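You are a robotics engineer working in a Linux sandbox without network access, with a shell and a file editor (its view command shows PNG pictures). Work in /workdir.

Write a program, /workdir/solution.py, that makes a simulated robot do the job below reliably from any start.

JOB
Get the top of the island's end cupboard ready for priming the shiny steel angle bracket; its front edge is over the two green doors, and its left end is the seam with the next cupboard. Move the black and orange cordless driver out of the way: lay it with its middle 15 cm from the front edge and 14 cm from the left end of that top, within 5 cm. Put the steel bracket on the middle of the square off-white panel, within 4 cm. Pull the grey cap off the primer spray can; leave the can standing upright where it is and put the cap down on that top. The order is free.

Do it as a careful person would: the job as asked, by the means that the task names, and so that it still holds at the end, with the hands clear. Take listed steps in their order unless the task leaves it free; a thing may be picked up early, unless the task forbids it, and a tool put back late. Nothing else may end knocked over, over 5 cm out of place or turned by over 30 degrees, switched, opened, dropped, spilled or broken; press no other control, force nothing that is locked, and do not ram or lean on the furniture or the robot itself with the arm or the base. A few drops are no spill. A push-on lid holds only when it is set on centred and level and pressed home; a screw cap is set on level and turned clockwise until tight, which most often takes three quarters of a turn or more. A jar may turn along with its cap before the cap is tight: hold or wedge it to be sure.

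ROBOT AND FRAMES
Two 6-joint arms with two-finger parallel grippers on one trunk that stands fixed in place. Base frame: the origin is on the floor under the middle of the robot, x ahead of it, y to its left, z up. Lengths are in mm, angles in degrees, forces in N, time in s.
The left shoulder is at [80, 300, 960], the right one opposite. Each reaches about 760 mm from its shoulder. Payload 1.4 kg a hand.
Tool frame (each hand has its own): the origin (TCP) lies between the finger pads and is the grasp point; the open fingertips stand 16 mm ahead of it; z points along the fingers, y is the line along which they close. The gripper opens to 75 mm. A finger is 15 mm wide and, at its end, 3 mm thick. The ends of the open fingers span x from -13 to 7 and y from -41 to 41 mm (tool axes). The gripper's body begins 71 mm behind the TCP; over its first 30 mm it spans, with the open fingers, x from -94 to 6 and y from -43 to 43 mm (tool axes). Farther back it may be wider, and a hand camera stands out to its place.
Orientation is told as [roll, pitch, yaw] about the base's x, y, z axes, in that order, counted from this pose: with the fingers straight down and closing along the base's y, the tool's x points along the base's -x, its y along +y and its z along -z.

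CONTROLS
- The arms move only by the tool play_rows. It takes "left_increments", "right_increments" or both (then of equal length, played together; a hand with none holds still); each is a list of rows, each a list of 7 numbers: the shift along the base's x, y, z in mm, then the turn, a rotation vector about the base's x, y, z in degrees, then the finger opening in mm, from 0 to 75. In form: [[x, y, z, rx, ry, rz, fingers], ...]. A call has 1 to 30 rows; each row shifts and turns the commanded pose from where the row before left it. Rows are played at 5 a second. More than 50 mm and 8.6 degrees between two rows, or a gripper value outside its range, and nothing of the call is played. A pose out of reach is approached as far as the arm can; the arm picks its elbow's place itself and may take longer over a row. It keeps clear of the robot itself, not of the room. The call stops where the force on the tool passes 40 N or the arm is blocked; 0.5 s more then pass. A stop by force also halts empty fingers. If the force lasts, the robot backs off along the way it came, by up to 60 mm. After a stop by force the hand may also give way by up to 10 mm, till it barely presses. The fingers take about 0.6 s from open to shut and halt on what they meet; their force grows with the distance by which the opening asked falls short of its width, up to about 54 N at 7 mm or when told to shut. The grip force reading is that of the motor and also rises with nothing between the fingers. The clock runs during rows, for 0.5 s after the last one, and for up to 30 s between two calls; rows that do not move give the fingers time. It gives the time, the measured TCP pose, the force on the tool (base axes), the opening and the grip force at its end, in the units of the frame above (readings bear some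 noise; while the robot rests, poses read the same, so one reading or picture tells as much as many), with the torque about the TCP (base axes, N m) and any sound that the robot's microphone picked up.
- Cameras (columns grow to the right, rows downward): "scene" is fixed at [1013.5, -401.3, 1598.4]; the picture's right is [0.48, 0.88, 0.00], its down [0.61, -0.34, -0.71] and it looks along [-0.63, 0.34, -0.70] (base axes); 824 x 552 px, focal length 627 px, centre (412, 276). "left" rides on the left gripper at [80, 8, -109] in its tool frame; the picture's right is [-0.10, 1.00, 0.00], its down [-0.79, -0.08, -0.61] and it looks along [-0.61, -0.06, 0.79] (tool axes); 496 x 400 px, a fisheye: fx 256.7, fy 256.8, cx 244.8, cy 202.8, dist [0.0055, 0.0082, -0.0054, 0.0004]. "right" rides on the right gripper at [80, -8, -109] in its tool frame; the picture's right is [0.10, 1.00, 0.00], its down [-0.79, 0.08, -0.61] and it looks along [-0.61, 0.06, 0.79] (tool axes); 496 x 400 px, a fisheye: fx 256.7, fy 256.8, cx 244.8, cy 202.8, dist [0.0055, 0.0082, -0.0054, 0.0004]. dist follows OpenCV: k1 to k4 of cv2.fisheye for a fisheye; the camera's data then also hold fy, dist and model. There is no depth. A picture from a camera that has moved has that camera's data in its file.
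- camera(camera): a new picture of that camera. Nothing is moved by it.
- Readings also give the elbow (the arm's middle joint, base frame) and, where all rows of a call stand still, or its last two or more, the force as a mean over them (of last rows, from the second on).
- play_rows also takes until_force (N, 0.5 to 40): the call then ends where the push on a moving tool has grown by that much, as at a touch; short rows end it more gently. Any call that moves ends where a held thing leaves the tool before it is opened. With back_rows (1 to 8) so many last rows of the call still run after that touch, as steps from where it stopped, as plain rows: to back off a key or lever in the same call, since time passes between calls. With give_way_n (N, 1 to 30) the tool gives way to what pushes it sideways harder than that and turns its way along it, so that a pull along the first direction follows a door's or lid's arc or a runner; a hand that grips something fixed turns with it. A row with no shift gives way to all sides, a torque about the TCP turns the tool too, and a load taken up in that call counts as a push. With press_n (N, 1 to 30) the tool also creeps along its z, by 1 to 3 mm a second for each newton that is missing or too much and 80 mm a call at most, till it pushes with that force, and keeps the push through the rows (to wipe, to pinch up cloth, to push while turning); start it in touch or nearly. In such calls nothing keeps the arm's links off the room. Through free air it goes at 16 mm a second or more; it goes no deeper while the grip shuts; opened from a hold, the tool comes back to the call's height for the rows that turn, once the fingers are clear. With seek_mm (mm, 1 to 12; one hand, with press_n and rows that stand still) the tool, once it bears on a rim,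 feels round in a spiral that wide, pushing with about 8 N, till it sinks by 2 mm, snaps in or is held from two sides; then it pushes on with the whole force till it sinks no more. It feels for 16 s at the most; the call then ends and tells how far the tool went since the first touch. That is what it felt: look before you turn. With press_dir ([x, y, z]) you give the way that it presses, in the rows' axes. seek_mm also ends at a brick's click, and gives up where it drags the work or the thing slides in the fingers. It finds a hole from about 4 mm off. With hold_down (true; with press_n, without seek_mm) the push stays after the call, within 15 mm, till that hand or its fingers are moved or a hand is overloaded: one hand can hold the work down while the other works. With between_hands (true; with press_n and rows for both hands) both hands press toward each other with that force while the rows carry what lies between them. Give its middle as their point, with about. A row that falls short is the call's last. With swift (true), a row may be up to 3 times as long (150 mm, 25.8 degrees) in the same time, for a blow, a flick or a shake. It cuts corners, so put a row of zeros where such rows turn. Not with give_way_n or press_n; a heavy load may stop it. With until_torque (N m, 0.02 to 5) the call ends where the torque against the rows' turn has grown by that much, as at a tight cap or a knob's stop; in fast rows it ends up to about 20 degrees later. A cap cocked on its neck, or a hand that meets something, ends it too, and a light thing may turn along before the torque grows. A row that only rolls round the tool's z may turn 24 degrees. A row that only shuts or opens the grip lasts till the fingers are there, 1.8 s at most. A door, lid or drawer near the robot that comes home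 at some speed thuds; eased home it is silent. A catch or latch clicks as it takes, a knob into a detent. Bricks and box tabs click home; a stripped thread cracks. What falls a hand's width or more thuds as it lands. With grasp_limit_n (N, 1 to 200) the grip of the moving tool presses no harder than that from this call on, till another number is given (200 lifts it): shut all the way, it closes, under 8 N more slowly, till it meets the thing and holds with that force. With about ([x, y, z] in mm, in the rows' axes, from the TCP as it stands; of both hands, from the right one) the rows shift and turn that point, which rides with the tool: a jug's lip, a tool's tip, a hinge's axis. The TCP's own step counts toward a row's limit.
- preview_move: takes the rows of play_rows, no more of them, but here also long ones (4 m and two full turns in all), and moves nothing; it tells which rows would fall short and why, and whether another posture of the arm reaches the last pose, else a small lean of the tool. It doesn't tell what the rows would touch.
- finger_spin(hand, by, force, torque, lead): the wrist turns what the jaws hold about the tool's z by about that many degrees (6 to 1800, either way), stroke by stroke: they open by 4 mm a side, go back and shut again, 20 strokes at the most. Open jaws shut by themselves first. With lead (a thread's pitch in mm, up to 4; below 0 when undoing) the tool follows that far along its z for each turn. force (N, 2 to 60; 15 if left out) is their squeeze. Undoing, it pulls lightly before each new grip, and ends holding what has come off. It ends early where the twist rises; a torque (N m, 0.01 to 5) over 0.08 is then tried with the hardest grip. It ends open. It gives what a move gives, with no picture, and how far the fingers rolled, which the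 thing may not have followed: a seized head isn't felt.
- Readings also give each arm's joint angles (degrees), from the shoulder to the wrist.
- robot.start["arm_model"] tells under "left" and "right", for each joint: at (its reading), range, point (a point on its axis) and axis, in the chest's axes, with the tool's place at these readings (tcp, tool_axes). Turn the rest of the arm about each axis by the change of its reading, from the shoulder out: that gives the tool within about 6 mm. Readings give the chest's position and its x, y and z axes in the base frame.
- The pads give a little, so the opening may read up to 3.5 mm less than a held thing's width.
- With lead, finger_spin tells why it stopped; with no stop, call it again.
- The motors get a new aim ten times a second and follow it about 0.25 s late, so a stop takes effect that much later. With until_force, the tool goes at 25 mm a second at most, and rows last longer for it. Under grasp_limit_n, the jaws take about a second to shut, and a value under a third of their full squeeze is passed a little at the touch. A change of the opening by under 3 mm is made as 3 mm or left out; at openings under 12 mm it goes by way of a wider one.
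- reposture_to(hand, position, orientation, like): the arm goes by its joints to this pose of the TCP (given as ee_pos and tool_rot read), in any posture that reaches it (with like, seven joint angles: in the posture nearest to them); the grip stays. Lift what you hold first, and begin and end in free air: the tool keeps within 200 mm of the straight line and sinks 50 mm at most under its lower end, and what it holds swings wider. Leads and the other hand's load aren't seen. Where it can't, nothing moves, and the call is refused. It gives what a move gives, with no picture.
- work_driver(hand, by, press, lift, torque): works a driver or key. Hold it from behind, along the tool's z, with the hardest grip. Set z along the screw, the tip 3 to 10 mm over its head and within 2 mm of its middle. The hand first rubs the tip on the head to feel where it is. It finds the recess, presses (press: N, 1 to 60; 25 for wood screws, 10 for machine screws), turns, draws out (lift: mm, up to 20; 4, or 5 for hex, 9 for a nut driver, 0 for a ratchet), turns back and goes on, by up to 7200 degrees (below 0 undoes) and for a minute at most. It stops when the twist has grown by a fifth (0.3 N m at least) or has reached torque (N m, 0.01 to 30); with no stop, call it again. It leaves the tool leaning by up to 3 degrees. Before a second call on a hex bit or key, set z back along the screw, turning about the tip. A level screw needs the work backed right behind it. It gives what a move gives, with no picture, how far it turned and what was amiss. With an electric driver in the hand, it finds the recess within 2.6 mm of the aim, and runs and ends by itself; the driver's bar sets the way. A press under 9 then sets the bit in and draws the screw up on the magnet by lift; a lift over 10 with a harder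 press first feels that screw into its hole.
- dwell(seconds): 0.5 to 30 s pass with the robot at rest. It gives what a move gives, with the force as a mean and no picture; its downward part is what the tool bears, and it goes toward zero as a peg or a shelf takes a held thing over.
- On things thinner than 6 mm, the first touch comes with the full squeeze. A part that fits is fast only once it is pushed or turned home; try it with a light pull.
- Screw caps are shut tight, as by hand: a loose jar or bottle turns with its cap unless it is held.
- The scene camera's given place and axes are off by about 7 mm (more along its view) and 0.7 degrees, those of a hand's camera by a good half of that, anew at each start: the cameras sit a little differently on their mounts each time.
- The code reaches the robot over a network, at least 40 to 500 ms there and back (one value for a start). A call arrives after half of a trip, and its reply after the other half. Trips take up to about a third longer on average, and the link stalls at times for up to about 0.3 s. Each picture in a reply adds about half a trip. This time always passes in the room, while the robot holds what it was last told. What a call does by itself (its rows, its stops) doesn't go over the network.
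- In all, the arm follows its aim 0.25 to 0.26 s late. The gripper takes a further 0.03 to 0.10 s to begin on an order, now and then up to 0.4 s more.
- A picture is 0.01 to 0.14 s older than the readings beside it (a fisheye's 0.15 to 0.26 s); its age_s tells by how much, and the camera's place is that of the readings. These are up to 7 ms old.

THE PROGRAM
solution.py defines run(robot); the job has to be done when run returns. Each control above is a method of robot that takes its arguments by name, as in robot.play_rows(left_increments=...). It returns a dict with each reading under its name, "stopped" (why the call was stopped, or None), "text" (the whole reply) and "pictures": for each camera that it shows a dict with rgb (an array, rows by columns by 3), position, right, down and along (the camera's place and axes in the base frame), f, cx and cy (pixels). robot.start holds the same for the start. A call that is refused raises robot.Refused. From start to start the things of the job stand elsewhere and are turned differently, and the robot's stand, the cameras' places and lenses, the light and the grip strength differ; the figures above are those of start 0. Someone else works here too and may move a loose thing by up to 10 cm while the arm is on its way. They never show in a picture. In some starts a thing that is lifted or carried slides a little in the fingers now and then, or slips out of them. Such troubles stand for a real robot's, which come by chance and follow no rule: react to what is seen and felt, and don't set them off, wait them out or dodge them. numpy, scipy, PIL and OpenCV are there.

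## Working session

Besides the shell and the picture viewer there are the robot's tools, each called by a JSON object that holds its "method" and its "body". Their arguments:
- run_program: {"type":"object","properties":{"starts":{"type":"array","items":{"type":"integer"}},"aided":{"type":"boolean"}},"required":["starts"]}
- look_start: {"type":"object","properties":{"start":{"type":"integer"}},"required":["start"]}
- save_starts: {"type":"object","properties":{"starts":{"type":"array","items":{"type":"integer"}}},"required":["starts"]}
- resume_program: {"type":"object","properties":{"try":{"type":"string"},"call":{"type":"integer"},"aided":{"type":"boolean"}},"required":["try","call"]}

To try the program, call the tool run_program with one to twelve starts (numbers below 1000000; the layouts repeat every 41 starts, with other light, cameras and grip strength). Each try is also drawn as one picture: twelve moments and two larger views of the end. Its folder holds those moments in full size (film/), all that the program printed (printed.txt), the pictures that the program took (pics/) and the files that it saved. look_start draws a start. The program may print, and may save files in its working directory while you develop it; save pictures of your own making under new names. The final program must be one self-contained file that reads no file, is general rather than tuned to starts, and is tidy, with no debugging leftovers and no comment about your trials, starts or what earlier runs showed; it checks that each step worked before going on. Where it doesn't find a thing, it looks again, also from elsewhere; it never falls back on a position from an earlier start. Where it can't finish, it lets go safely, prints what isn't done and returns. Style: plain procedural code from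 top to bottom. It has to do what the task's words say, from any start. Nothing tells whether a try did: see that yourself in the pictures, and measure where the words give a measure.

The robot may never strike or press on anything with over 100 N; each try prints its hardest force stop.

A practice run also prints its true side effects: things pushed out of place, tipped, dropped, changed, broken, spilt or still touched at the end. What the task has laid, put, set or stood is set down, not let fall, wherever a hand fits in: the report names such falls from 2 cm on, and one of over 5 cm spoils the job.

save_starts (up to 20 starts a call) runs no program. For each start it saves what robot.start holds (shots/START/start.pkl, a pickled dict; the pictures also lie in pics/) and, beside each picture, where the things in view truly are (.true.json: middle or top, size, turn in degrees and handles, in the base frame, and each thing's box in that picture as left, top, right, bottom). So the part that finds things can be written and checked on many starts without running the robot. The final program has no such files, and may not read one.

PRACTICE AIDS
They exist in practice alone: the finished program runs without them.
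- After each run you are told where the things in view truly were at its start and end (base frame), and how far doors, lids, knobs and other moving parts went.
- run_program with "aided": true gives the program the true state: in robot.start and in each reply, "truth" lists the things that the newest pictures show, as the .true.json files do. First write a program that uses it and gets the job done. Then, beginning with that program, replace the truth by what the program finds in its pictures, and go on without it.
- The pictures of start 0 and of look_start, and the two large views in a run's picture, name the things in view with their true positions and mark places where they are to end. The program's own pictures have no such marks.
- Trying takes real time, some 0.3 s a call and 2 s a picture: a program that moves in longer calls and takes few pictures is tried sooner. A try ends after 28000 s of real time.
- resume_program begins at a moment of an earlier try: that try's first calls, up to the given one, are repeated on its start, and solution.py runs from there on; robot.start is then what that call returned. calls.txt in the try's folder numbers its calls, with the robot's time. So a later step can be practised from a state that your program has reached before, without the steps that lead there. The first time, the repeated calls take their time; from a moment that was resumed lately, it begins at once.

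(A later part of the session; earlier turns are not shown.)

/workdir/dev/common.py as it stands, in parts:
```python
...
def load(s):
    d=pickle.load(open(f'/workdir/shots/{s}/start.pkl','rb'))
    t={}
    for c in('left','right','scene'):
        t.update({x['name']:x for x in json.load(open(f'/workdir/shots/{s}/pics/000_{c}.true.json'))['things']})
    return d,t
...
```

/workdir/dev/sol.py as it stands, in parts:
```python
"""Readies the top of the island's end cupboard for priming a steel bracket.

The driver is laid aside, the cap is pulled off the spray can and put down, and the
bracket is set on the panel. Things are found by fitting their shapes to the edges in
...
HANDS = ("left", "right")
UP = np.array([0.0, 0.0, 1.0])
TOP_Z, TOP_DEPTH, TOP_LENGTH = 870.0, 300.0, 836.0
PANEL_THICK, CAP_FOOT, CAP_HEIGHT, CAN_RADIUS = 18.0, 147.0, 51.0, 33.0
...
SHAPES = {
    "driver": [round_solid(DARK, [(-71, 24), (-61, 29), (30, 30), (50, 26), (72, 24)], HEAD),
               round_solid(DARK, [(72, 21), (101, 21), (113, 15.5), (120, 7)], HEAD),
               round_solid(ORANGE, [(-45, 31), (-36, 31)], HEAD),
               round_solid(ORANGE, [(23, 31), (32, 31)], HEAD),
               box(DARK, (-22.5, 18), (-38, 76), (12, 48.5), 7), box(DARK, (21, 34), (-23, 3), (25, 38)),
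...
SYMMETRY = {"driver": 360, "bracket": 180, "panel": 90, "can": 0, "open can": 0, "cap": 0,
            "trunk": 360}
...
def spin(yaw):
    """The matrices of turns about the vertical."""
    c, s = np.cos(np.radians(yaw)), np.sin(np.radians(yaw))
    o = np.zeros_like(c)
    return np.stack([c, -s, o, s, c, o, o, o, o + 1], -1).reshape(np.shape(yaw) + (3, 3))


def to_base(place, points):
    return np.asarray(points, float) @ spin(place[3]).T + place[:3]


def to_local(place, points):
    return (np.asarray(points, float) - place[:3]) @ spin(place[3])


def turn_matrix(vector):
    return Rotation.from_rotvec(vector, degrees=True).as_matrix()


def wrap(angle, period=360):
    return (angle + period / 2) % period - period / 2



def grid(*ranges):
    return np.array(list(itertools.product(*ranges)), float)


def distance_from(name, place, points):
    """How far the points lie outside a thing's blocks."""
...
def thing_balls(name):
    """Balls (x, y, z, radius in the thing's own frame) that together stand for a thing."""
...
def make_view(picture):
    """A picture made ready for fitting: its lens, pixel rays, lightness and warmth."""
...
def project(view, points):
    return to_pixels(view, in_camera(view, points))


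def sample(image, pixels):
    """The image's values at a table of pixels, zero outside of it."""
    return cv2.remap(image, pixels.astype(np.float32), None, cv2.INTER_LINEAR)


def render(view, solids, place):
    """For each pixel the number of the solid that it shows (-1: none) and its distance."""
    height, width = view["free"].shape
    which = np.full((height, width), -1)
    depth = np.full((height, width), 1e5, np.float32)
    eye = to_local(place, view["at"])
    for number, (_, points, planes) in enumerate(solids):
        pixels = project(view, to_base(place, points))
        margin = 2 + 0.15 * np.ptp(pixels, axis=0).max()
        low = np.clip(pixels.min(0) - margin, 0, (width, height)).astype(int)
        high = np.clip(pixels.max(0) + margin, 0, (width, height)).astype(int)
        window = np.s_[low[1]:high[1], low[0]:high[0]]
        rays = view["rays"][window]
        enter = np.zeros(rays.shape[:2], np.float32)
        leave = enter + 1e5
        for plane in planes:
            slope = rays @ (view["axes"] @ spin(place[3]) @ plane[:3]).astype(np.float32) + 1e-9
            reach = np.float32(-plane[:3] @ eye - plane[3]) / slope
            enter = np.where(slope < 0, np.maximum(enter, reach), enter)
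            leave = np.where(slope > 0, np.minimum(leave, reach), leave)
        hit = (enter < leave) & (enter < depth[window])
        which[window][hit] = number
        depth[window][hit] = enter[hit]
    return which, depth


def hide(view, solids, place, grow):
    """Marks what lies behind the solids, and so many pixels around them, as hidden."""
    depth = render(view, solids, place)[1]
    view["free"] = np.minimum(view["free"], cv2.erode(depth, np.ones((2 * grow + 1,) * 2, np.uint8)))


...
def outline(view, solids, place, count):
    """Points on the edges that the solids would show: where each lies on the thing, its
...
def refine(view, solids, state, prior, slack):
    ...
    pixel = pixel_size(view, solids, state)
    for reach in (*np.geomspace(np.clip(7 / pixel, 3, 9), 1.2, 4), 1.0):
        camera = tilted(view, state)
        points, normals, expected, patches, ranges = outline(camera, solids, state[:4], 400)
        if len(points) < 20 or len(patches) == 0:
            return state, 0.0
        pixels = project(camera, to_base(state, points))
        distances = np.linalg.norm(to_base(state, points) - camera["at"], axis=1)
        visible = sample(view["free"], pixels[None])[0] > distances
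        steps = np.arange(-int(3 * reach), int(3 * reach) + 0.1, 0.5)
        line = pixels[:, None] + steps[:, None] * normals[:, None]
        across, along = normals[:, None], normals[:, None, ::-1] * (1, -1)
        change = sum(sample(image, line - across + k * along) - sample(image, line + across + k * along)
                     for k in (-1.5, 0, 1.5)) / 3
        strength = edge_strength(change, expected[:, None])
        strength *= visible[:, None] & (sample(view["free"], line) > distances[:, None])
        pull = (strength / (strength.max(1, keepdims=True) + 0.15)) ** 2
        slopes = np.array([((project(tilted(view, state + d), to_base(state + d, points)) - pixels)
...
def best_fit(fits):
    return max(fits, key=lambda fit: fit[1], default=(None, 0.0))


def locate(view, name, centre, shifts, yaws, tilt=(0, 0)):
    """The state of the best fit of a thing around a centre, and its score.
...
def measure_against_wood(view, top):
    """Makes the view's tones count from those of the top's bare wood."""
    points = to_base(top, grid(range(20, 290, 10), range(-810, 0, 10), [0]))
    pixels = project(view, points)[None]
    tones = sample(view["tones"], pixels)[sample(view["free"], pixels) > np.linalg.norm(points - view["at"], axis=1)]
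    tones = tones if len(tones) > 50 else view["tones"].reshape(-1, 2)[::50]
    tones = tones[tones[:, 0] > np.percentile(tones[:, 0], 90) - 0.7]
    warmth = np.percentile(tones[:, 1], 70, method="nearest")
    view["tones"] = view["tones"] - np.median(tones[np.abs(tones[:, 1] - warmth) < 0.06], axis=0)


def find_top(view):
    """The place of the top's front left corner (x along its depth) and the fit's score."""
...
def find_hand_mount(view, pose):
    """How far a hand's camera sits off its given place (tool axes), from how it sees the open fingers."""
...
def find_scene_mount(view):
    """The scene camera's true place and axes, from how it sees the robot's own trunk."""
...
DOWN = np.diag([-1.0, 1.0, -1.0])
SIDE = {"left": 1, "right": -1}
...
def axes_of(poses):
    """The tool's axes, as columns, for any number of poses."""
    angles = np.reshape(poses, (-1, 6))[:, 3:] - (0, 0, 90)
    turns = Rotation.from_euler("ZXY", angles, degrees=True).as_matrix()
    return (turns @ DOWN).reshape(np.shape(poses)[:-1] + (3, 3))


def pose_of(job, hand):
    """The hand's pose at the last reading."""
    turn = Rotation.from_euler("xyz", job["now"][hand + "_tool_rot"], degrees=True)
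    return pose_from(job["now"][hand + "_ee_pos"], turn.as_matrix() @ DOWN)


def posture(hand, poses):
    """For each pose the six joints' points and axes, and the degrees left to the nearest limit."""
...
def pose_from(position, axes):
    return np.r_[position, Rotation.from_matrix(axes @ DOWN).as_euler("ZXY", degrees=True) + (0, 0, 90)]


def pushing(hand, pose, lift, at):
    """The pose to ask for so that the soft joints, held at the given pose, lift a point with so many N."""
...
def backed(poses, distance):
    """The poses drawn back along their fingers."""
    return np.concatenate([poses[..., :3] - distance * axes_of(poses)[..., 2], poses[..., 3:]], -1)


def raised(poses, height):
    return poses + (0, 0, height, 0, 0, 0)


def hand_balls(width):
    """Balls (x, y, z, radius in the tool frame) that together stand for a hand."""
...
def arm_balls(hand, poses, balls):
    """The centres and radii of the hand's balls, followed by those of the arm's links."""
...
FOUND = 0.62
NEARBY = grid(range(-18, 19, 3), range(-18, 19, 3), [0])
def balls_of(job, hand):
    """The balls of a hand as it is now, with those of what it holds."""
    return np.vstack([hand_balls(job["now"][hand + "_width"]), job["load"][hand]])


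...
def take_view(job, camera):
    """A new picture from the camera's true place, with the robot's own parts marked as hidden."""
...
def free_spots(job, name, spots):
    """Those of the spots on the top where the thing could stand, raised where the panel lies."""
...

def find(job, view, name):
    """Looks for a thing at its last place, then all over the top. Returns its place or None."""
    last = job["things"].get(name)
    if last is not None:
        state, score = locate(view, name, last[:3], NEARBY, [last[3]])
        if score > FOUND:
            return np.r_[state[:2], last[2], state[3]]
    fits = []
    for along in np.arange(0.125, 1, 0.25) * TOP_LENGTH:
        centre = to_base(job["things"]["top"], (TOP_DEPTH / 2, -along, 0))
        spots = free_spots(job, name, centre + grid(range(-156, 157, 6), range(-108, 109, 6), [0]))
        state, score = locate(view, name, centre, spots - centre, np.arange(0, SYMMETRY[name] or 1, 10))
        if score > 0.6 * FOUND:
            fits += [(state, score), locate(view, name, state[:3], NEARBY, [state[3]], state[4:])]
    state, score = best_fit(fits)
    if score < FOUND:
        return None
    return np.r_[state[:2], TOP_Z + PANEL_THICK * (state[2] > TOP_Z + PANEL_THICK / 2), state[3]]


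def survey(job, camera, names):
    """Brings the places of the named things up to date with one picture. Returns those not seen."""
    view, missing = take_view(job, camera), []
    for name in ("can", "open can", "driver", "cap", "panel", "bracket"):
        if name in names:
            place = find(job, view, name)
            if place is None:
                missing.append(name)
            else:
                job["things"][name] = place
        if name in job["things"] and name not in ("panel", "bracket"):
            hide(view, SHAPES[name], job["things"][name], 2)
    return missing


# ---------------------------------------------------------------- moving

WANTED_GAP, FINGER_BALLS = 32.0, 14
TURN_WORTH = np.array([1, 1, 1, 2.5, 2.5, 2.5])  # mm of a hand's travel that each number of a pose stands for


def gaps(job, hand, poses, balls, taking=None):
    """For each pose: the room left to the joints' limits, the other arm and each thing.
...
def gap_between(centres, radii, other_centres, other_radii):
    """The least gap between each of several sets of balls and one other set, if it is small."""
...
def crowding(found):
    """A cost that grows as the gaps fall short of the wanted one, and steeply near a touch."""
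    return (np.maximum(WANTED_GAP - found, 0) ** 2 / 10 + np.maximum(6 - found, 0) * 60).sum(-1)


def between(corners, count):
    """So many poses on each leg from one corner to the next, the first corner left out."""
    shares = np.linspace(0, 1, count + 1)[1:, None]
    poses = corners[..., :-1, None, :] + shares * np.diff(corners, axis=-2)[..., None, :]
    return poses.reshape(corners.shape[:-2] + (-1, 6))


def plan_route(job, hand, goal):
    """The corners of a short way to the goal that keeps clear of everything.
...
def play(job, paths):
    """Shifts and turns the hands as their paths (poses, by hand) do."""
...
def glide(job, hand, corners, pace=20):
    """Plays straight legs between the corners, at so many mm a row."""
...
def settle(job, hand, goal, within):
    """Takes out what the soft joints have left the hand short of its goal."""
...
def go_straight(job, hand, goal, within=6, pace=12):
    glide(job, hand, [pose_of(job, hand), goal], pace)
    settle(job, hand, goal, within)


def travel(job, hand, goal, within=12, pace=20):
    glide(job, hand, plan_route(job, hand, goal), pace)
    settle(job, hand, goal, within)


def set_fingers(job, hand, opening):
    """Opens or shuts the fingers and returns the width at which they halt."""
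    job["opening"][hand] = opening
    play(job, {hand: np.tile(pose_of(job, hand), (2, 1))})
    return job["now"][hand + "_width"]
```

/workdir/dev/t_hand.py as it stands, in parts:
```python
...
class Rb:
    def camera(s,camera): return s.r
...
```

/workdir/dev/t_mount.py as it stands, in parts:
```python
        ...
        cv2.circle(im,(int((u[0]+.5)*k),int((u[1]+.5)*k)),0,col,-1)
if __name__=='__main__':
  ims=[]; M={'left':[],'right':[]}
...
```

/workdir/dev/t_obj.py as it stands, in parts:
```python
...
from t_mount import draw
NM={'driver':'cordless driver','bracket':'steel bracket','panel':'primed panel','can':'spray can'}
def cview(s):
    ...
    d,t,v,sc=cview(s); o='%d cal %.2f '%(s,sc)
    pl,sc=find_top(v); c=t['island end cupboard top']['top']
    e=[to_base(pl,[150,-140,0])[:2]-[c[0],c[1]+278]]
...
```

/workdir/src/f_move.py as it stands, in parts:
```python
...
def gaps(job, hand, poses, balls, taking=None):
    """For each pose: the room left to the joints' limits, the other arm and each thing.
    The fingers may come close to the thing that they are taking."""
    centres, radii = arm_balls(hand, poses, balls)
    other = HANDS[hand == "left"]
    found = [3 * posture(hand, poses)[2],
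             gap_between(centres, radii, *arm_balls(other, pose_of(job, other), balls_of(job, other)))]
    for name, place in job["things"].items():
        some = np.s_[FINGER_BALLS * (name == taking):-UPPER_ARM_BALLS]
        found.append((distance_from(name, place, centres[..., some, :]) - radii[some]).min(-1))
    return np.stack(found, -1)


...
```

View /workdir/dev/c.png

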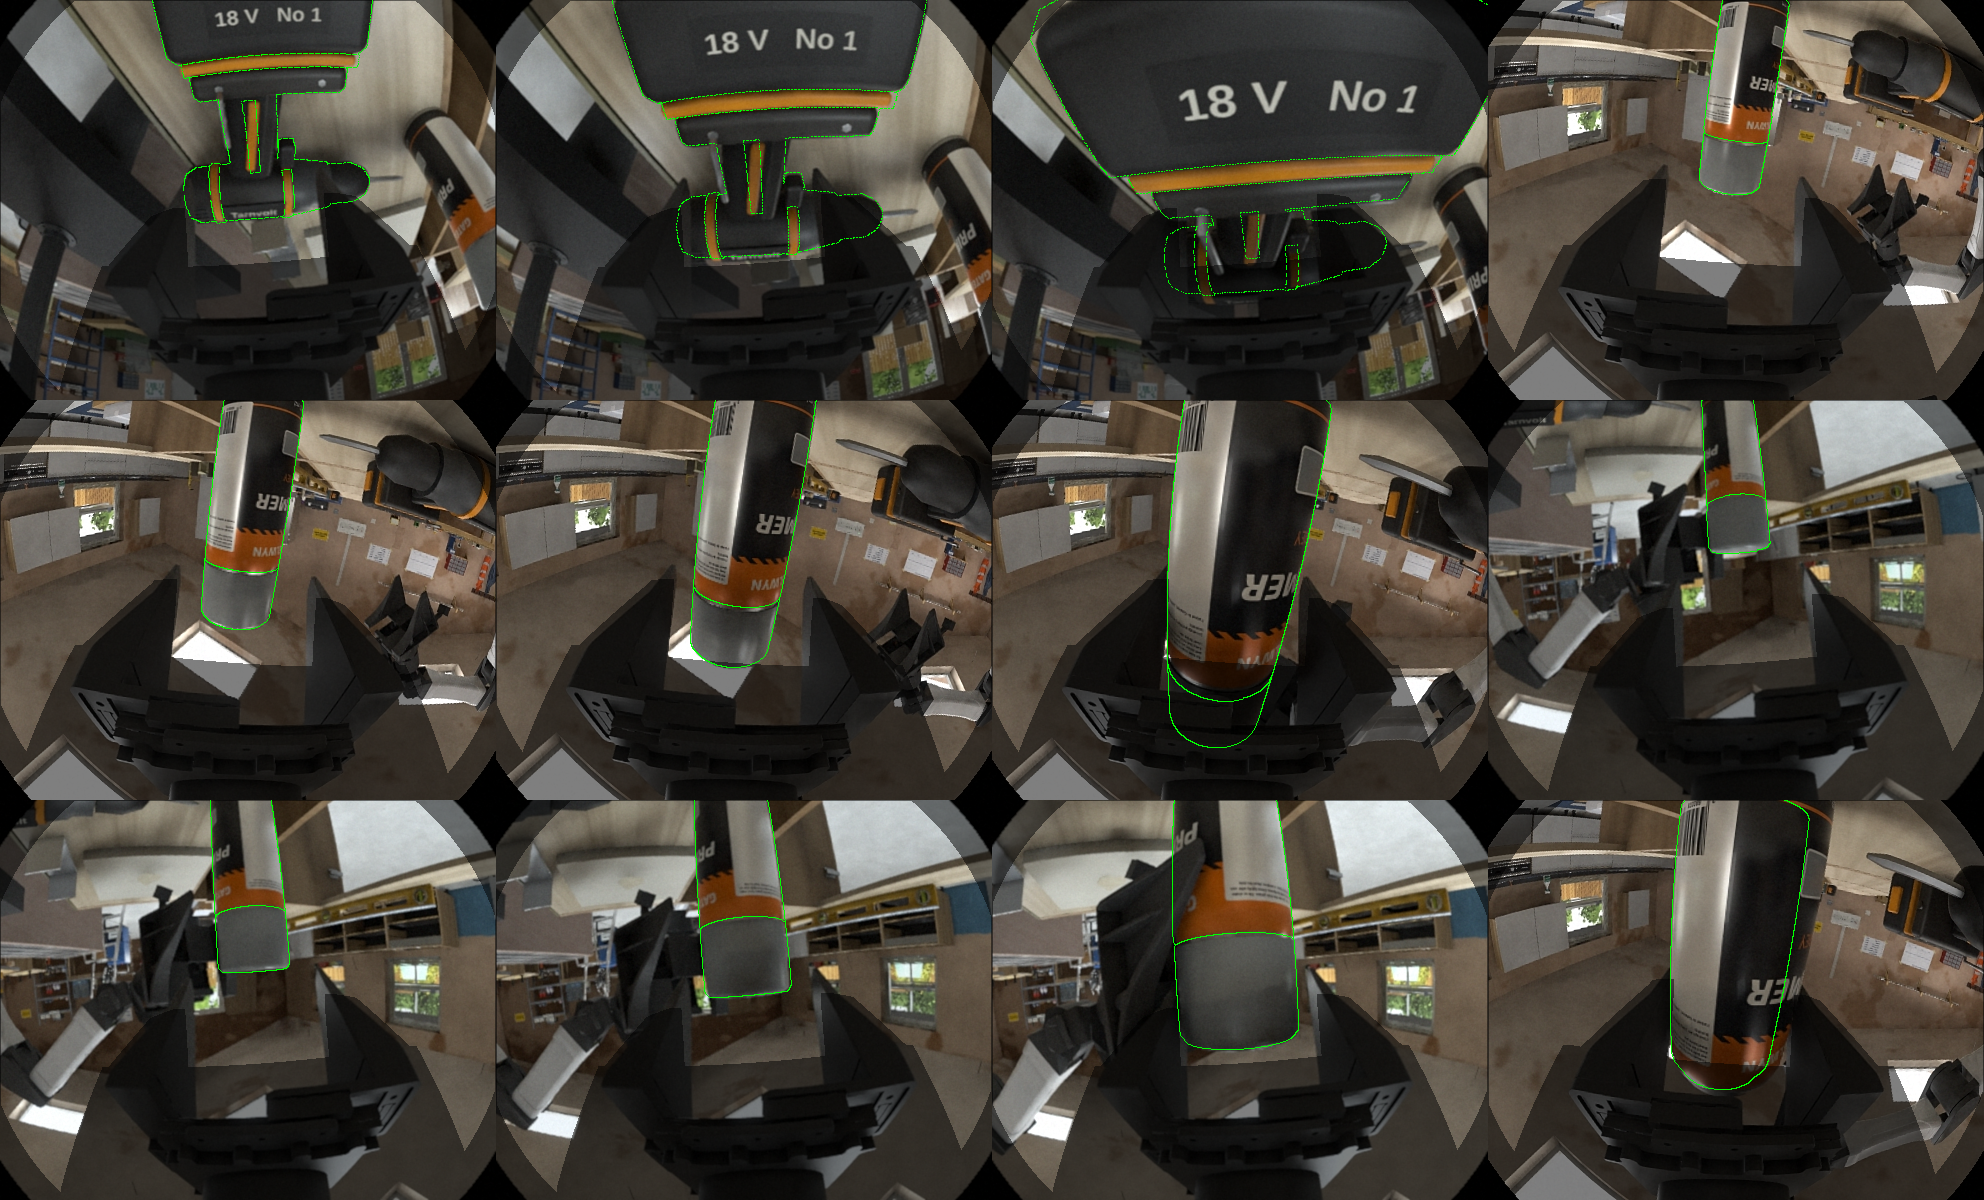

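```bash
cd /workdir; python - <<'E'
s=open('src/e_look.py').read()
a=s.index('def find(job')
s=s[:a]+'''def find(job, view, name):
    """Looks for a thing at its last place, then all over the top. Returns its place or None."""
    last, fits = job["things"].get(name), []
    if last is not None:
        state, score = locate(view, name, last[:3], NEARBY, [last[3]])
        if score > FOUND and np.linalg.norm(state[:2] - last[:2]) < 6:
            return np.r_[state[:2], last[2], state[3]]
        fits.append((state, score))
    for along in np.arange(0.125, 1, 0.25) * TOP_LENGTH:
        centre = to_base(job["things"]["top"], (TOP_DEPTH / 2, -along, 0))
        spots = free_spots(job, name, centre + grid(range(-156, 157, 6), range(-108, 109, 6), [0]))
        state, score = locate(view, name, centre, spots - centre, np.arange(0, SYMMETRY[name] or 1, 10))
        if score > 0.6 * FOUND:
            fits += [(state, score), locate(view, name, state[:3], NEARBY, [state[3]], state[4:])]
    state, score = best_fit(fits)
    if score < FOUND:
        return None
    return np.r_[state[:2], TOP_Z + PANEL_THICK * (state[2] > TOP_Z + PANEL_THICK / 2), state[3]]


def survey(job, camera, names):
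    """Brings the places of the named things up to date with one picture. Returns those not seen."""
    view, missing = take_view(job, camera), []
    for name in ("can", "open can", "driver", "cap", "panel", "bracket"):
        if name in names:
            place = find(job, view, name)
            if place is None:
                missing.append(name)
            else:
                job["things"][name] = place
        if name in job["things"] and name not in missing + ["panel", "bracket"]:
            hide(view, SHAPES[name], job["things"][name], 2)
    return missing


def check_unmoved(job):
    """Makes sure that whatever the scene camera can see still stands where it was found."""
    view = take_view(job, "scene")
    for name in ("can", "open can", "driver", "cap", "bracket", "panel"):
        if name in job["things"]:
            place = job["things"][name]
            edge = to_base(place, outline(view, SHAPES[name], place, 100)[0])
            if len(edge) and in_sight(view, edge).mean() > 0.7:
                state, score = locate(view, name, place[:3], NEARBY, [place[3]])
                if score < 0.7 * FOUND or (score > FOUND and np.linalg.norm(state[:2] - place[:2]) > 15):
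                    raise RuntimeError(f"the {name} is no longer where it was")
            hide(view, SHAPES[name], place, 2)
'''
open('src/e_look.py','w').write(s)
s=open('src/c_see.py').read()
s=s.replace('''def render(view''','''def in_sight(view, points):
    """Which of the points lie in the picture and are not hidden."""
    pixels = project(view, points).reshape(-1, points.shape[-2], 2)
    return sample(view["free"], pixels).reshape(points.shape[:-1]) > np.linalg.norm(points - view["at"], axis=-1)


def render(view''')
s=s.replace('''    pixels = project(view, points)[None]
    tones = sample(view["tones"], pixels)[sample(view["free"], pixels) > np.linalg.norm(points - view["at"], axis=1)]
''','''    tones = sample(view["tones"], project(view, points)[None])[0, in_sight(view, points)]
''')
s=s.replace('''        pixels = project(view, points)
        visible = sample(view["free"], pixels) > np.linalg.norm(points - view["at"], axis=2)
        visible = cv2.erode(visible.astype(np.float32), np.ones((5, 5), np.uint8))
        tones = sample(view["tones"], pixels)
''','''        visible = cv2.erode(in_sight(view, points).astype(np.float32), np.ones((5, 5), np.uint8))
        tones = sample(view["tones"], project(view, points))
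''')
s=s.replace('''        visible = sample(view["free"], pixels[None])[0] > distances
''','''        visible = in_sight(camera, to_base(state, points))
''')
open('src/c_see.py','w').write(s)
E
cat > src/g_handle.py <<'E'


# ---------------------------------------------------------------- taking and laying

LIFT, STANDOFFS = 36, (105, 62, 34)
NO_LOAD = np.zeros((0, 4))
# For each thing: the opening to come with, its width in the grip, its weight, and its middle.
OPENING = {"driver": 75, "bracket": 50, "cap": 75, "can": 75}
WIDTH = {"driver": 42, "bracket": 3, "cap": 65, "can": 65}
WEIGHT = {"driver": 14, "bracket": 2.5, "cap": 0}
MIDDLE = {"driver": (12, 17, 0), "bracket": (0, 0, 0), "cap": (0, 0, 0)}
# The poses of a hand on a thing, in the thing's frame: the driver by its handle, clear of
# the trigger, the bracket by one upright, the cap from above.
GRIPS = {"driver": grid([-2.5], [34], [31], [-90, 90], range(-16, 17, 4), [68, 75, 82]),
         "bracket": grid([-58.5, 58.5], [0], [34, 41], [-90, 90], [0], [50, 60, 70, 80]),
         "cap": grid([0], [0], [29], range(-90, 91, 15), [0], [40, 55, 70])}


def hand_pose(places, grips):
    """The hand's poses for grips on a thing at the given places."""
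    position = (spin(places[..., 3]) @ grips[..., :3, None])[..., 0] + places[..., :3]
    angles = grips[..., 3:] + places[..., 3:] * (1, 0, 0)
    return np.concatenate([position, wrap(angles)], -1)


def grip_of(place, pose):
    return np.r_[to_local(place, pose[:3]), pose[3] - place[3], pose[4:]]


def load_balls(name, grip):
    """The balls of a held thing, in the tool frame."""
    balls = thing_balls(name)
    return np.c_[(balls[:, :3] - grip[:3]) @ axes_of(grip), balls[:, 3]]


def reaching_cost(job, hand, name, poses):
    """How crowded it is for a hand that comes to a thing along its fingers."""
    balls = hand_balls(OPENING[name])
    return sum(crowding(gaps(job, hand, backed(poses, standoff), balls, name)) for standoff in (0, 50, STANDOFFS[0]))


def best_goal(job, hand, name, grip, yaw, spots):
    """The best place for a held thing, and its cost. Each spot is x, y, z and a cost of its own."""
    job = dict(job, things={other: place for other, place in job["things"].items() if other != name})
    turns = np.repeat(np.arange(-120, 121, 15), len(spots))
    spots = np.resize(spots, (len(turns), 4))
    places = np.c_[spots[:, :3] - spin(yaw + turns) @ MIDDLE[name], yaw + turns]
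    poses, balls = hand_pose(places, grip), hand_balls(OPENING[name])
    costs = spots[:, 3] + (0.02 + 0.02 * WEIGHT[name]) * np.abs(turns)
    costs += crowding(gaps(job, hand, raised(poses, 12), load_gaps_balls(name, grip)))
    for some in (poses, raised(poses, LIFT), backed(poses, 80)):
        costs += crowding(gaps(job, hand, some, balls))
    return places[costs.argmin()], costs.min()


def load_gaps_balls(name, grip):
    return np.vstack([hand_balls(WIDTH[name]), load_balls(name, grip)])


def reach_for(job, hand, name, grip):
    """Brings the open hand round a thing in stages, each aimed by a look with its own camera."""
    state = np.r_[job["things"][name], 0, 0]
    job["opening"][hand] = OPENING[name]
    travel(job, hand, backed(hand_pose(state[:4], grip), STANDOFFS[0]))
    job["near"][hand] = True
    shifts, enough = grid(range(-18, 19, 4), range(-18, 19, 4), (-8, 0, 8)), 0.8 * FOUND
    for standoff in (*STANDOFFS[1:], 0):
        check_unmoved(job)
        view = take_view(job, hand)
        for other in set(job["things"]) & {"can", "open can", "driver", "cap"} - {name}:
            hide(view, SHAPES[other], job["things"][other], 5)
        seen, score = locate(view, name, state[:3], shifts, [state[3]], state[4:])
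        if score < enough or np.linalg.norm(seen[:2] - state[:2]) > 1.5 * shifts.max():
            raise RuntimeError(f"the {hand} hand does not see the {name} where it should be")
        state, shifts, enough = seen, grid(range(-6, 7, 2), range(-6, 7, 2), (-4, 0, 4)), 0.55 * FOUND
        pose = backed(hand_pose(state[:4], grip), standoff)
        pose = pose_from(pose[:3], turn_matrix([-state[4], -state[5], 0]) @ axes_of(pose))
        go_straight(job, hand, pose, 6 if standoff == STANDOFFS[1] else 4, 8)


def check_grip(job, hand, name):
    if not 0.3 * WIDTH[name] - 1 < job["now"][hand + "_width"] or abs(job["now"][hand + "_width"] - WIDTH[name]) > 9:
        raise RuntimeError(f"the {name} is not properly in the {hand} hand")


def take(job, hand, name, grip):
    reach_for(job, hand, name, grip)
    set_fingers(job, hand, 0)
    check_grip(job, hand, name)


def bear(job, hand, pose, at, start, end):
    """Changes the lifting force that a hand at the given pose puts on a point."""
    steps = np.linspace(start, end, int(abs(end - start) / 1.5) + 2)
    play(job, {hand: np.array([pushing(hand, pose, lift, at) for lift in steps])})


def lower_to_rest(job, hand):
    """Lowers a held thing until the hand stops following, and eases off again."""
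    start, asked = pose_of(job, hand), 0
    while asked < 300 and (lag := asked - (start[2] - pose_of(job, hand)[2])) < 12:
        glide(job, hand, [start, raised(start, -8)], 4)
        asked += 8
    glide(job, hand, [start, raised(start, max(lag - 6, 0))], 4)


def let_go(job, hand):
    """Sets down what the hand holds, opens it and draws it back."""
    name = job["holding"].pop(hand, None)
    job["load"][hand] = NO_LOAD
    if name and job["now"][hand + "_width"] > 0.3 * WIDTH[name]:
        lower_to_rest(job, hand)
        pose = pose_of(job, hand)
        bear(job, hand, pose, pose[:3], WEIGHT[name], 0)
    if job["opening"][hand] == 0:
        set_fingers(job, hand, OPENING.get(name, 75))
    if job["near"].pop(hand, False):
        pose = pose_of(job, hand)
        glide(job, hand, [pose, backed(pose, 30), backed(pose, 85)], 10)


def lay(job, hand, name, grip, goal):
    """Carries a held thing to the goal and sets it down there."""
    pose = hand_pose(goal, grip)
    travel(job, hand, raised(pose, LIFT), 8, 12)
    check_grip(job, hand, name)
    check_unmoved(job)
    glide(job, hand, [pose_of(job, hand), raised(pose, 12)], 6)
    job["things"][name] = goal
    let_go(job, hand)


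def carry(job, name, spots):
    """Picks a thing up with the hand and grip that suit best, and lays it on the best of the spots."""
    place, plans = job["things"][name], []
    grips = GRIPS[name]
    for hand in HANDS:
        costs = reaching_cost(job, hand, name, hand_pose(place, grips)) + 4 * np.abs(grips[:, 4]) + 2 * grips[:, 2]
        for i in np.argsort(costs)[:4 if len(spots) > 1 else 16]:
            goal, cost = best_goal(job, hand, name, grips[i], place[3], spots)
            plans.append((costs[i] + cost, hand, grips[i], goal))
    _, hand, grip, goal = min(plans, key=lambda plan: plan[0])
    take(job, hand, name, grip)
    pose = pose_of(job, hand)
    grip = grip_of(place, pose)
    job["holding"][hand], job["load"][hand] = name, load_balls(name, grip)
    del job["things"][name]
    bear(job, hand, pose, to_base(place, MIDDLE[name]), 0, WEIGHT[name])
    go_straight(job, hand, raised(pose, LIFT), 10, 8)
    check_grip(job, hand, name)
    lay(job, hand, name, grip, goal)
E
cat > src/h_job.py <<'E'


# ---------------------------------------------------------------- the job

DRIVER_GOAL = (150, -140, 0)  # from the top's front left corner
HARDEST_PULL = 44
# Poses of the left hand, mirrored for the right: out of the scene camera's way, and looking over the top.
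PARK = np.array([225, 440, 1060, 30, 0, 65.0])
LOOKOUTS = np.array([[330, 260, 1130, -20, 0, 60], [420, 130, 1140, -50, 0, 55.0]])


def mirrored(hand, pose):
    return pose * (1, SIDE[hand], 1, SIDE[hand], SIDE[hand], 1)


def cap_spots(job):
    """Spots on the top for the cap: handy, off the edges, and out of the way of the other work."""
    things = job["things"]
    local = grid(range(60, 241, 30), range(-770, -59, 30), [0])
    spots = to_base(things["top"], local)
    costs = 0.6 * np.maximum(np.abs(local[:, 0] - TOP_DEPTH / 2) - 50, 0)
    costs += 0.05 * np.linalg.norm(spots - things["open can"][:3], axis=1)
    costs += 0.5 * np.maximum(190 - np.linalg.norm(local - DRIVER_GOAL, axis=1), 0)
    for name in set(things) & {"bracket", "open can", "driver", "panel"}:
        costs += np.maximum(80 - distance_from(name, things[name], spots + 10 * UP), 0)
    return np.c_[spots, costs][np.argsort(costs)[:60]]


def plan_uncapping(job):
    """Which hand holds the can and which pulls the cap, and their grips."""
    can, plans = job["things"]["can"], []
    for holder, puller in (HANDS, HANDS[::-1]):
        holds = backed(grid([0], [0], [100, 108], -SIDE[holder] * np.arange(-20, 121, 10), [0], [7, 12]), 4)
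        pulls = backed(grid([0], [0], [176], -SIDE[puller] * np.arange(-20, 121, 10), [0], range(18, 51, 8)), 1)
        hold_poses, pull_poses = hand_pose(can, holds), hand_pose(can, pulls)
        hold_costs = reaching_cost(job, holder, "can", hold_poses)
        pull_costs = reaching_cost(job, puller, "can", pull_poses) + 2 * np.maximum(42 - pulls[:, 5], 0)
        strained = np.array([pushing(puller, pose, 30, pose[:3]) for pose in pull_poses])
        pull_costs += crowding(3 * posture(puller, strained)[2][:, None])
        coming = arm_balls(puller, np.array([backed(pull_poses, standoff) for standoff in (0, 50)]), hand_balls(75))
        for i in np.argsort(hold_costs)[:40]:
            apart = gap_between(*coming, *arm_balls(holder, hold_poses[i], hand_balls(WIDTH["can"])))
            costs = hold_costs[i] + pull_costs + 2 * crowding(apart.T)
            plans.append((costs.min(), holder, holds[i], puller, pulls[costs.argmin()]))
    return min(plans, key=lambda plan: plan[0])[1:]


def pull_apart(job, holder, puller):
    """Pulls ever harder, with the holder pushing down against it. Returns whether the cap came off."""
    poses = {hand: pose_of(job, hand) for hand in HANDS}
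    axis, shares = job["things"]["can"][:3], {puller: 1, holder: -0.8}
    force, off = 0, False
    while not off and force < HARDEST_PULL:
        play(job, {hand: np.array([pushing(hand, poses[hand], shares[hand] * lift, axis)
                                   for lift in np.linspace(force, force + 3, 5)]) for hand in HANDS})
        force += 3
        rise = {hand: pose_of(job, hand)[2] - poses[hand][2] for hand in HANDS}
        off = rise[puller] - rise[holder] > 22
    steps = np.linspace(force, 0, force + 1)
    play(job, {hand: np.array([pushing(hand, poses[hand], shares[hand] * lift, axis) for lift in steps])
               for hand in ([holder] if off else HANDS)})
    settle(job, holder, poses[holder], 6)
    return off


def uncap(job):
    """One hand holds the can, the other pulls the cap off and stands it on the top."""
    holder, hold, puller, pull = plan_uncapping(job)
    take(job, holder, "can", hold)
    take(job, puller, "can", pull)
    can = job["things"]["can"]
    grip = grip_of(can + (0, 0, CAP_FOOT, 0), pose_of(job, puller))
    if not pull_apart(job, holder, puller):
        raise RuntimeError("the cap does not come off")
    job["things"]["open can"] = job["things"].pop("can")
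    job["holding"][puller], job["load"][puller] = "cap", load_balls("cap", grip)
    check_grip(job, puller, "cap")
    lay(job, puller, "cap", grip, best_goal(job, puller, "cap", grip, 0, cap_spots(job))[0])
    travel(job, puller, mirrored(puller, PARK))
    let_go(job, holder)


def park(job):
    for hand in HANDS:
        if np.linalg.norm((pose_of(job, hand) - mirrored(hand, PARK)) * TURN_WORTH) > 30:
            travel(job, hand, mirrored(hand, PARK), 20, 25)


def look_for_all(job):
    """Finds every thing afresh, from other places too if need be. Returns those not seen."""
    names = ["driver", "panel", "bracket"] + (["open can", "cap"] if "open can" in job["things"] else ["can"])
    missing = survey(job, "scene", names)
    for pose, hand in itertools.product(LOOKOUTS, HANDS):
        if missing:
            travel(job, hand, mirrored(hand, pose))
            missing = survey(job, hand, missing)
            park(job)
    return missing


def work_left(job, missing):
    """The parts of the job that are not seen to be done."""
    things = {name: place for name, place in job["things"].items() if name not in missing}
    done = {"driver": False, "cap": False, "bracket": False}
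    if "driver" in things:
        miss = to_base(things["driver"], MIDDLE["driver"]) - to_base(things["top"], DRIVER_GOAL)
        done["driver"] = np.linalg.norm(miss) < 22
    if "cap" in things and "open can" in things:
        done["cap"] = things["cap"][2] == TOP_Z
    if "bracket" in things and "panel" in things:
        done["bracket"] = np.linalg.norm(things["bracket"][:3] - things["panel"][:3] - PANEL_THICK * UP) < 22
    return [part for part in done if not done[part]]


def do_part(job, part, missing):
    things = job["things"]
    needs = {"driver": {"driver"}, "cap": {"can", "open can", "cap"}, "bracket": {"bracket", "panel"}}[part]
    if needs & set(missing):
        raise RuntimeError("not found: " + ", ".join(missing))
    if part == "driver":
        carry(job, "driver", np.r_[to_base(things["top"], DRIVER_GOAL), 0][None])
    elif part == "bracket":
        carry(job, "bracket", np.r_[things["panel"][:3] + PANEL_THICK * UP, 0][None])
    elif "can" in things:
        uncap(job)
    else:
        carry(job, "cap", cap_spots(job))


def get_bearings(job):
    """Checks the cameras against the robot's own parts and finds the top."""
    pictures = job["robot"].start["pictures"]
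    for hand in HANDS:
        job["mounts"][hand] = find_hand_mount(make_view(pictures[hand]), pose_of(job, hand))[0]
    view = take_view(job, "scene")
    job["mounts"]["scene"] = find_scene_mount(view)[0]
    job["things"]["top"] = find_top(take_view(job, "scene"))[0]


def run(robot):
    job = {"robot": robot, "now": robot.start, "mounts": {"scene": {}}, "things": {"trunk": np.zeros(4)},
           "opening": dict.fromkeys(HANDS, 75), "load": dict.fromkeys(HANDS, NO_LOAD), "holding": {}, "near": {}}
    get_bearings(job)
    survey(job, "scene", ["can", "driver", "panel", "bracket"])
    failures = {"driver": 0, "cap": 0, "bracket": 0}
    left, part = list(failures), "driver"
    for _ in range(14):
        try:
            for hand in HANDS:
                let_go(job, hand)
            park(job)
            missing = look_for_all(job)
            left = work_left(job, missing)
            if all(failures[part] >= 5 for part in left):
                break
            part = min(left, key=lambda part: failures[part] // 2)
            do_part(job, part, missing)
        except (RuntimeError, robot.Refused) as trouble:
            print(f"{part}: {trouble}")
            failures[part] += 1
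    print("not done: " + ", ".join(left) if left else "all done")
E
cat > dev/tail.py <<'E'


# ---- development logging
import pickle as _pk, time as _tm, traceback as _tb
np.set_printoptions(precision=1, suppress=True, linewidth=200)
_T0 = _tm.process_time(); _N = [0]; _JOB = [None]
def _wrap(name, after):
    f = globals()[name]
    def g(*a, **k):
        try: r = f(*a, **k)
        except RuntimeError as e:
            print("   !", name, e); raise
        after(r, *a, **k); return r
    globals()[name] = g
def _clk(job): return "[%5.1f|%3.0f]" % (job["now"]["clock"], _tm.process_time() - _T0)
def _play(r, job, paths):
    now = job["now"]
    ex = [l for l in now["text"].split("\n") if l and not l.startswith(("left_", "right_", "chest", "clock", "left joints", "right joints"))]
    for h, p in paths.items():
        print(_clk(job), "  ", h[0], len(p) - 1, pose_of(job, h), "miss", pose_of(job, h) - p[-1], "F", np.array(now.get(h + "_mean force", now[h + "_wrist_force"])), "w", now[h + "_width"], ex or "")
_wrap("play", _play)
def _view(v, job, camera):
    _JOB[0] = job; _N[0] += 1
    if _N[0] == 3: _pk.dump(job["mounts"], open("mounts.pkl", "wb"))
    with open("views.pkl", "ab") as f: _pk.dump((_N[0], camera, {k: x for k, x in job["now"].items() if k not in ("pictures", "text")}, dict(job["things"]), dict(job["load"])), f)
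_wrap("take_view", _view)
def _loc(r, view, name, centre, shifts, yaws, tilt=(0, 0)):
    if "pivot" in view and len(yaws) == 1 and len(shifts) < 400: print("      hand look", _N[0], name, r[0], "%.2f" % r[1])
    elif len(shifts) < 400 and r[1] < 0.66: print("      low scene look", _N[0], name, r[0], "%.2f" % r[1])
_wrap("locate", _loc)
_wrap("survey", lambda r, job, camera, names: print(_clk(job), "survey", _N[0], camera, {n: p.round(0).tolist() for n, p in job["things"].items() if n != "trunk"}, "missing", r))
def _route(r, job, hand, goal):
    g = gaps(job, hand, between(r, 25), balls_of(job, hand)).min(0)
    print(_clk(job), "route", hand, r[1], r[2], r[3], {n: int(x) for n, x in zip(["reach", "arm", *job["things"]], g) if x < 30})
_wrap("plan_route", _route)
_wrap("plan_uncapping", lambda r, job: print(_clk(job), "plan", *r))
for _n in ("find_scene_mount", "find_hand_mount", "find_top"):
    _wrap(_n, lambda r, *a, _n=_n: print(_n, r[0] if _n != "find_scene_mount" else r[0].get("at", 0) - a[0]["at"], "%.2f" % r[1]))
_take = take
def take(job, hand, name, grip):
    print(_clk(job), "TAKE", hand, name, grip); _take(job, hand, name, grip)
_lay = lay
def lay(job, hand, name, grip, goal):
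    print(_clk(job), "LAY", hand, name, grip, goal); _lay(job, hand, name, grip, goal)
E
cat > dev/build.sh <<'E'
#!/bin/bash
cd /workdir; cat src/[a-z]_*.py > dev/sol.py; cat dev/sol.py dev/tail.py > dev/soldbg.py
if [ "$1" = dbg ]; then cp dev/soldbg.py solution.py; fi
if [ "$1" = final ]; then cp dev/sol.py solution.py; fi
E
dev/build.sh
cat > dev/dry.py <<'E'
"""Dry run of the planning with an ideal fake robot and true places."""
import sys,time; sys.path.insert(0,'/workdir/dev')
from common import load,Rot
import numpy as np, sol
from sol import *
np.set_printoptions(precision=0,suppress=True,linewidth=200)
NM={'driver':'cordless driver','bracket':'steel bracket','panel':'primed panel','can':'spray can'}
def setpose(job,h,p):
    job['now'][h+'_ee_pos']=p[:3].copy(); job['now'][h+'_tool_rot']=Rot.from_matrix(axes_of(p)@DOWN).as_euler('xyz',degrees=True)
MIN=[]
def rep(job,h,poses,tag,taking=None):
    g=gaps(job,h,poses,balls_of(job,h),taking).min(0)
    d={n:int(x) for n,x in zip(['reach','arm',*job['things']],g) if x<LIM and not(n in('top',taking) and x>3)}
    if d: print('     ',tag,h[0],d)
def f_travel(job,h,goal,*a):
    r=plan_route(job,h,goal); rep(job,h,between(r,25),'route'); setpose(job,h,goal)
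def f_take(job,h,name,grip):
    p=hand_pose(job['things'][name],grip); job['now'][h+'_width']=OPENING[name]
    print('   take',h,name,grip,p[3])
    f_travel(job,h,backed(p,STANDOFFS[0])); rep(job,h,np.linspace(backed(p,STANDOFFS[0]),p,8),'reach',name); setpose(job,h,p); job['now'][h+'_width']=WIDTH[name]
def f_lay(job,h,name,grip,goal):
    p=hand_pose(goal,grip); print('   lay',h,name,goal,p[3]); f_travel(job,h,raised(p,LIFT))
    job['load'][h]=NO_LOAD; job['holding'].pop(h); job['now'][h+'_width']=OPENING[name]; job['things'][name]=goal
    rep(job,h,np.linspace(backed(p,85),p,8),'leave',name); setpose(job,h,backed(p,85))
def f_pull(job,a,b):
    p=pose_of(job,b); setpose(job,b,pushing(b,p,14,p[:3])); return True
def f_letgo(job,h): job['now'][h+'_width']=75; setpose(job,h,backed(pose_of(job,h),85))
sol.travel=f_travel; sol.take=f_take; sol.lay=f_lay; sol.pull_apart=f_pull; sol.let_go=f_letgo
sol.bear=lambda *a:None; sol.go_straight=lambda job,h,g,*a:setpose(job,h,g)
LIM=16
def make(s):
    d,t=load(s); c=t['island end cupboard top']['top']
    job={'now':dict(d),'things':{'trunk':np.zeros(4),'top':np.array([c[0]-150,c[1]+418,870,0.])},'opening':dict.fromkeys(HANDS,75),'load':dict.fromkeys(HANDS,NO_LOAD),'holding':{},'near':{}}
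    for n in NM: job['things'][n]=np.r_[t[NM[n]]['centre'][:2],870,t[NM[n]]['yaw']*(n!='can')]
    return job
def go(job):
    for part in('driver','cap','bracket'):
        try: park(job); do_part(job,part,[])
        except RuntimeError as e: print('   FAIL',part,e); return
    park(job)
if __name__=='__main__':
  for s in map(int,sys.argv[1:]):
    job=make(s); t0=time.time(); print('start',s,{n:p.tolist() for n,p in job['things'].items() if n!='trunk'})
    go(job); print('   %.0fs'%(time.time()-t0))
E
python dev/dry.py 0 6 9 12 13 14 16 18 2>&1 | sed 's/  */ /g'
```

```text
start 0 {'top': [300.0, 375.0, 870.0, 0.0], 'driver': [389.0, 55.0, 870.0, -18.0], 'bracket': [345.0, -161.0, 870.0, -94.0], 'panel': [489.0, -254.0, 870.0, 89.0], 'can': [576.0, -17.0, 870.0, -0.0]}
 route l {'reach': 8}
 route r {'reach': 7}
 take left driver [ -2. 34. 31. -90. 4. 82.] -108.0
 lay left driver [433. 223. 870. -18.] -108.0
 take right can [ -3. -3. 109. 50. 0. 12.] 50.0
 take left can [ -0. 1. 176. -80. 0. 18.] -80.0
 reach l {'arm': 9}
 lay left cap [360. -5. 870. 45.] -35.0
 leave l {'trunk': 8}
 route l {'trunk': 13}
 take right bracket [58. 0. 41. 90. 0. 50.] -4.0
 lay right bracket [ 489. -254. 888. -94.] -4.0
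 8s
start 6 {'top': [300.0, 375.0, 870.0, 0.0], 'driver': [389.0, 55.0, 870.0, -18.0], 'bracket': [350.0, -200.0, 870.0, -90.0], 'panel': [504.0, -258.0, 870.0, -95.0], 'can': [553.0, 43.0, 870.0, -0.0]}
 route l {'reach': 8}
 route r {'reach': 8}
 take left driver [ -2. 34. 31. -90. 4. 82.] -108.0
 lay left driver [433. 223. 870. -18.] -108.0
 take right can [ -0. -4. 109. 90. 0. 12.] 90.0
 take left can [ -0. 1. 176. -80. 0. 18.] -80.0
 reach l {'arm': 15}
 lay left cap [360. -5. 870. 45.] -35.0
 leave l {'trunk': 8}
 route l {'trunk': 13}
 take right bracket [58. 0. 41. 90. 0. 50.] 0.0
 lay right bracket [ 504. -258. 888. -90.] 0.0
 7s
start 9 {'top': [300.0, 375.0, 870.0, 0.0], 'driver': [389.0, 55.0, 870.0, -18.0], 'bracket': [359.0, -145.0, 870.0, -25.0], 'panel': [492.0, -311.0, 870.0, -179.0], 'can': [535.0, -117.0, 870.0, -0.0]}
 route l {'reach': 9}
 route r {'reach': 7}
 take left driver [ -2. 34. 31. -90. 4. 82.] -108.0
 lay left driver [433. 223. 870. -18.] -108.0
 take left can [ -2. 3. 108. -60. 0. 7.] -60.0
 take right can [ -0. -1. 177. 70. 0. 34.] 70.0
 reach r {'arm': 13}
 lay right cap [360. -5. 870. -30.] 40.0
 take right bracket [-58. 0. 41. 90. 0. 50.] 65.0
 lay right bracket [ 492. -311. 888. -25.] 65.00000000000003
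 7s
start 12 {'top': [350.0, 325.0, 870.0, 0.0], 'driver': [439.0, 5.0, 870.0, -18.0], 'bracket': [393.0, -264.0, 870.0, 87.0], 'panel': [551.0, -335.0, 870.0, -92.0], 'can': [492.0, -164.0, 870.0, -0.0]}
 take left driver [ -2. 34. 31. -90. 8. 75.] -108.0
 lay left driver [483. 173. 870. -18.] -108.0
 take left can [ -2. 3. 108. -60. 0. 7.] -60.0
 take right can [ -0. -1. 177. 60. 0. 42.] 60.0
 reach r {'arm': 12}
 lay right cap [ 410. -445. 870. -60.] 0.0
 take right bracket [-58. 0. 41. -90. 0. 50.] -3.0
 lay right bracket [ 551. -335. 888. 87.] -3.0
 4s
start 13 {'top': [350.0, 375.0, 870.0, 0.0], 'driver': [439.0, 55.0, 870.0, -18.0], 'bracket': [489.0, -120.0, 870.0, 167.0], 'panel': [561.0, -334.0, 870.0, 168.0], 'can': [619.0, -140.0, 870.0, 0.0]}
 take left driver [ -2. 34. 31. -90. 8. 82.] -108.0
 lay left driver [483. 223. 870. -18.] -108.0
 take left can [ -2. 3. 108. -60. 0. 7.] -60.0
 take right can [ -0. -1. 176. 60. 0. 26.] 60.0
 reach r {'arm': 13}
 lay right cap [ 410. -215. 870. -30.] 29.99999999999997
 take right bracket [ 58. 0. 41. -90. 0. 60.] 77.0
 lay right bracket [ 561. -334. 888. 137.] 47.0
 5s
start 14 {'top': [350.0, 375.0, 870.0, 0.0], 'driver': [439.0, 55.0, 870.0, -18.0], 'bracket': [412.0, -211.0, 870.0, 90.0], 'panel': [550.0, -250.0, 870.0, -90.0], 'can': [624.0, 7.0, 870.0, -0.0]}
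 take left driver [ -2. 34. 31. -90. 8. 82.] -108.0
 lay left driver [483. 223. 870. -18.] -108.0
 take right can [ -1. -4. 109. 80. 0. 12.] 80.0
 take left can [ -1. 1. 176. -50. 0. 26.] -50.0
 reach l {'arm': 9}
 lay left cap [440. -5. 870. 45.] -5.0
 take right bracket [-58. 0. 41. -90. 0. 50.] 0.0
 lay right bracket [ 550. -250. 888. 90.] 0.0
 6s
start 16 {'top': [300.0, 425.0, 870.0, 0.0], 'driver': [389.0, 105.0, 870.0, -18.0], 'bracket': [350.0, -150.0, 870.0, -90.0], 'panel': [508.0, -247.0, 870.0, -76.0], 'can': [551.0, 73.0, 870.0, 0.0]}
 route l {'reach': 8}
 route r {'reach': 7}
 take left driver [ -2. 34. 31. -90. 4. 82.] -108.0
 lay left driver [433. 273. 870. -18.] -108.0
 take right can [ -2. -3. 108. 60. 0. 7.] 60.0
 take left can [ -0. 1. 177. -70. 0. 34.] -70.0
 reach l {'arm': 13}
 lay left cap [390. 75. 870. 45.] -25.0
 take right bracket [-58. 0. 41. 90. 0. 50.] 0.0
 lay right bracket [ 508. -247. 888. -90.] 0.0
 9s
start 18 {'top': [350.0, 375.0, 870.0, 0.0], 'driver': [439.0, 55.0, 870.0, -18.0], 'bracket': [395.0, -243.0, 870.0, 104.0], 'panel': [577.0, -180.0, 870.0, -4.0], 'can': [600.0, 17.0, 870.0, 0.0]}
 take left driver [ -2. 34. 31. -90. 8. 82.] -108.0
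 lay left driver [483. 223. 870. -18.] -108.0
 take right can [ -1. -4. 109. 70. 0. 12.] 70.0
 reach r {'panel': 11}
 take left can [ -0. 1. 176. -60. 0. 26.] -60.0
 reach l {'arm': 9}
 lay left cap [440. 25. 870. 60.] 2.842170943040401e-14
 take right bracket [ 58. 0. 41. -90. 0. 50.] 14.0
 lay right bracket [ 577. -180. 888. 104.] 14.0
 5s
```

```bash
cd /workdir; sed -i 's/found = \[3 \* posture/found = [5 * posture/' src/f_move.py; sed -i 's/crowding(3 \* posture/crowding(5 * posture/' src/h_job.py; sed -i 's/\[34, 41\]/[32, 41]/; s/+ 2 \* grips\[:, 2\]/+ 5 * grips[:, 2]/' src/g_handle.py; dev/build.sh dbg; python dev/dry.py 0 12 14 2>&1 | sed 's/  */ /g'
```

```text
start 0 {'top': [300.0, 375.0, 870.0, 0.0], 'driver': [389.0, 55.0, 870.0, -18.0], 'bracket': [345.0, -161.0, 870.0, -94.0], 'panel': [489.0, -254.0, 870.0, 89.0], 'can': [576.0, -17.0, 870.0, -0.0]}
 route l {'reach': 10}
 route r {'reach': 9}
 take left driver [ -2. 34. 31. -90. 4. 82.] -108.0
 lay left driver [433. 223. 870. -18.] -108.0
 take right can [ -3. -3. 109. 50. 0. 12.] 50.0
 take left can [ -0. 1. 176. -80. 0. 18.] -80.0
 reach l {'arm': 9}
 lay left cap [360. -5. 870. 45.] -35.0
 leave l {'trunk': 8}
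 route l {'trunk': 13}
 take right bracket [58. 0. 32. 90. 0. 50.] -4.0
 lay right bracket [ 489. -254. 888. -94.] -4.0
 8s
start 12 {'top': [350.0, 325.0, 870.0, 0.0], 'driver': [439.0, 5.0, 870.0, -18.0], 'bracket': [393.0, -264.0, 870.0, 87.0], 'panel': [551.0, -335.0, 870.0, -92.0], 'can': [492.0, -164.0, 870.0, -0.0]}
 take left driver [ -2. 34. 31. -90. 8. 82.] -108.0
 lay left driver [483. 173. 870. -18.] -108.0
 take left can [ -2. 3. 108. -60. 0. 7.] -60.0
 take right can [ -0. -1. 177. 70. 0. 34.] 70.0
 reach r {'arm': 13}
 lay right cap [ 410. -445. 870. -60.] 10.0
 take right bracket [-58. 0. 32. -90. 0. 50.] -3.0
 lay right bracket [ 551. -335. 888. 72.] -18.0
 4s
start 14 {'top': [350.0, 375.0, 870.0, 0.0], 'driver': [439.0, 55.0, 870.0, -18.0], 'bracket': [412.0, -211.0, 870.0, 90.0], 'panel': [550.0, -250.0, 870.0, -90.0], 'can': [624.0, 7.0, 870.0, -0.0]}
 take left driver [ -2. 34. 31. -90. 8. 82.] -108.0
 lay left driver [483. 223. 870. -18.] -108.0
 take right can [ -1. -4. 109. 80. 0. 12.] 80.0
 take left can [ -1. 1. 176. -50. 0. 26.] -50.0
 reach l {'arm': 9}
 lay left cap [440. -5. 870. 45.] -5.0
 take right bracket [-58. 0. 32. -90. 0. 50.] 0.0
 lay right bracket [ 550. -250. 888. 90.] 0.0
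 6s
```

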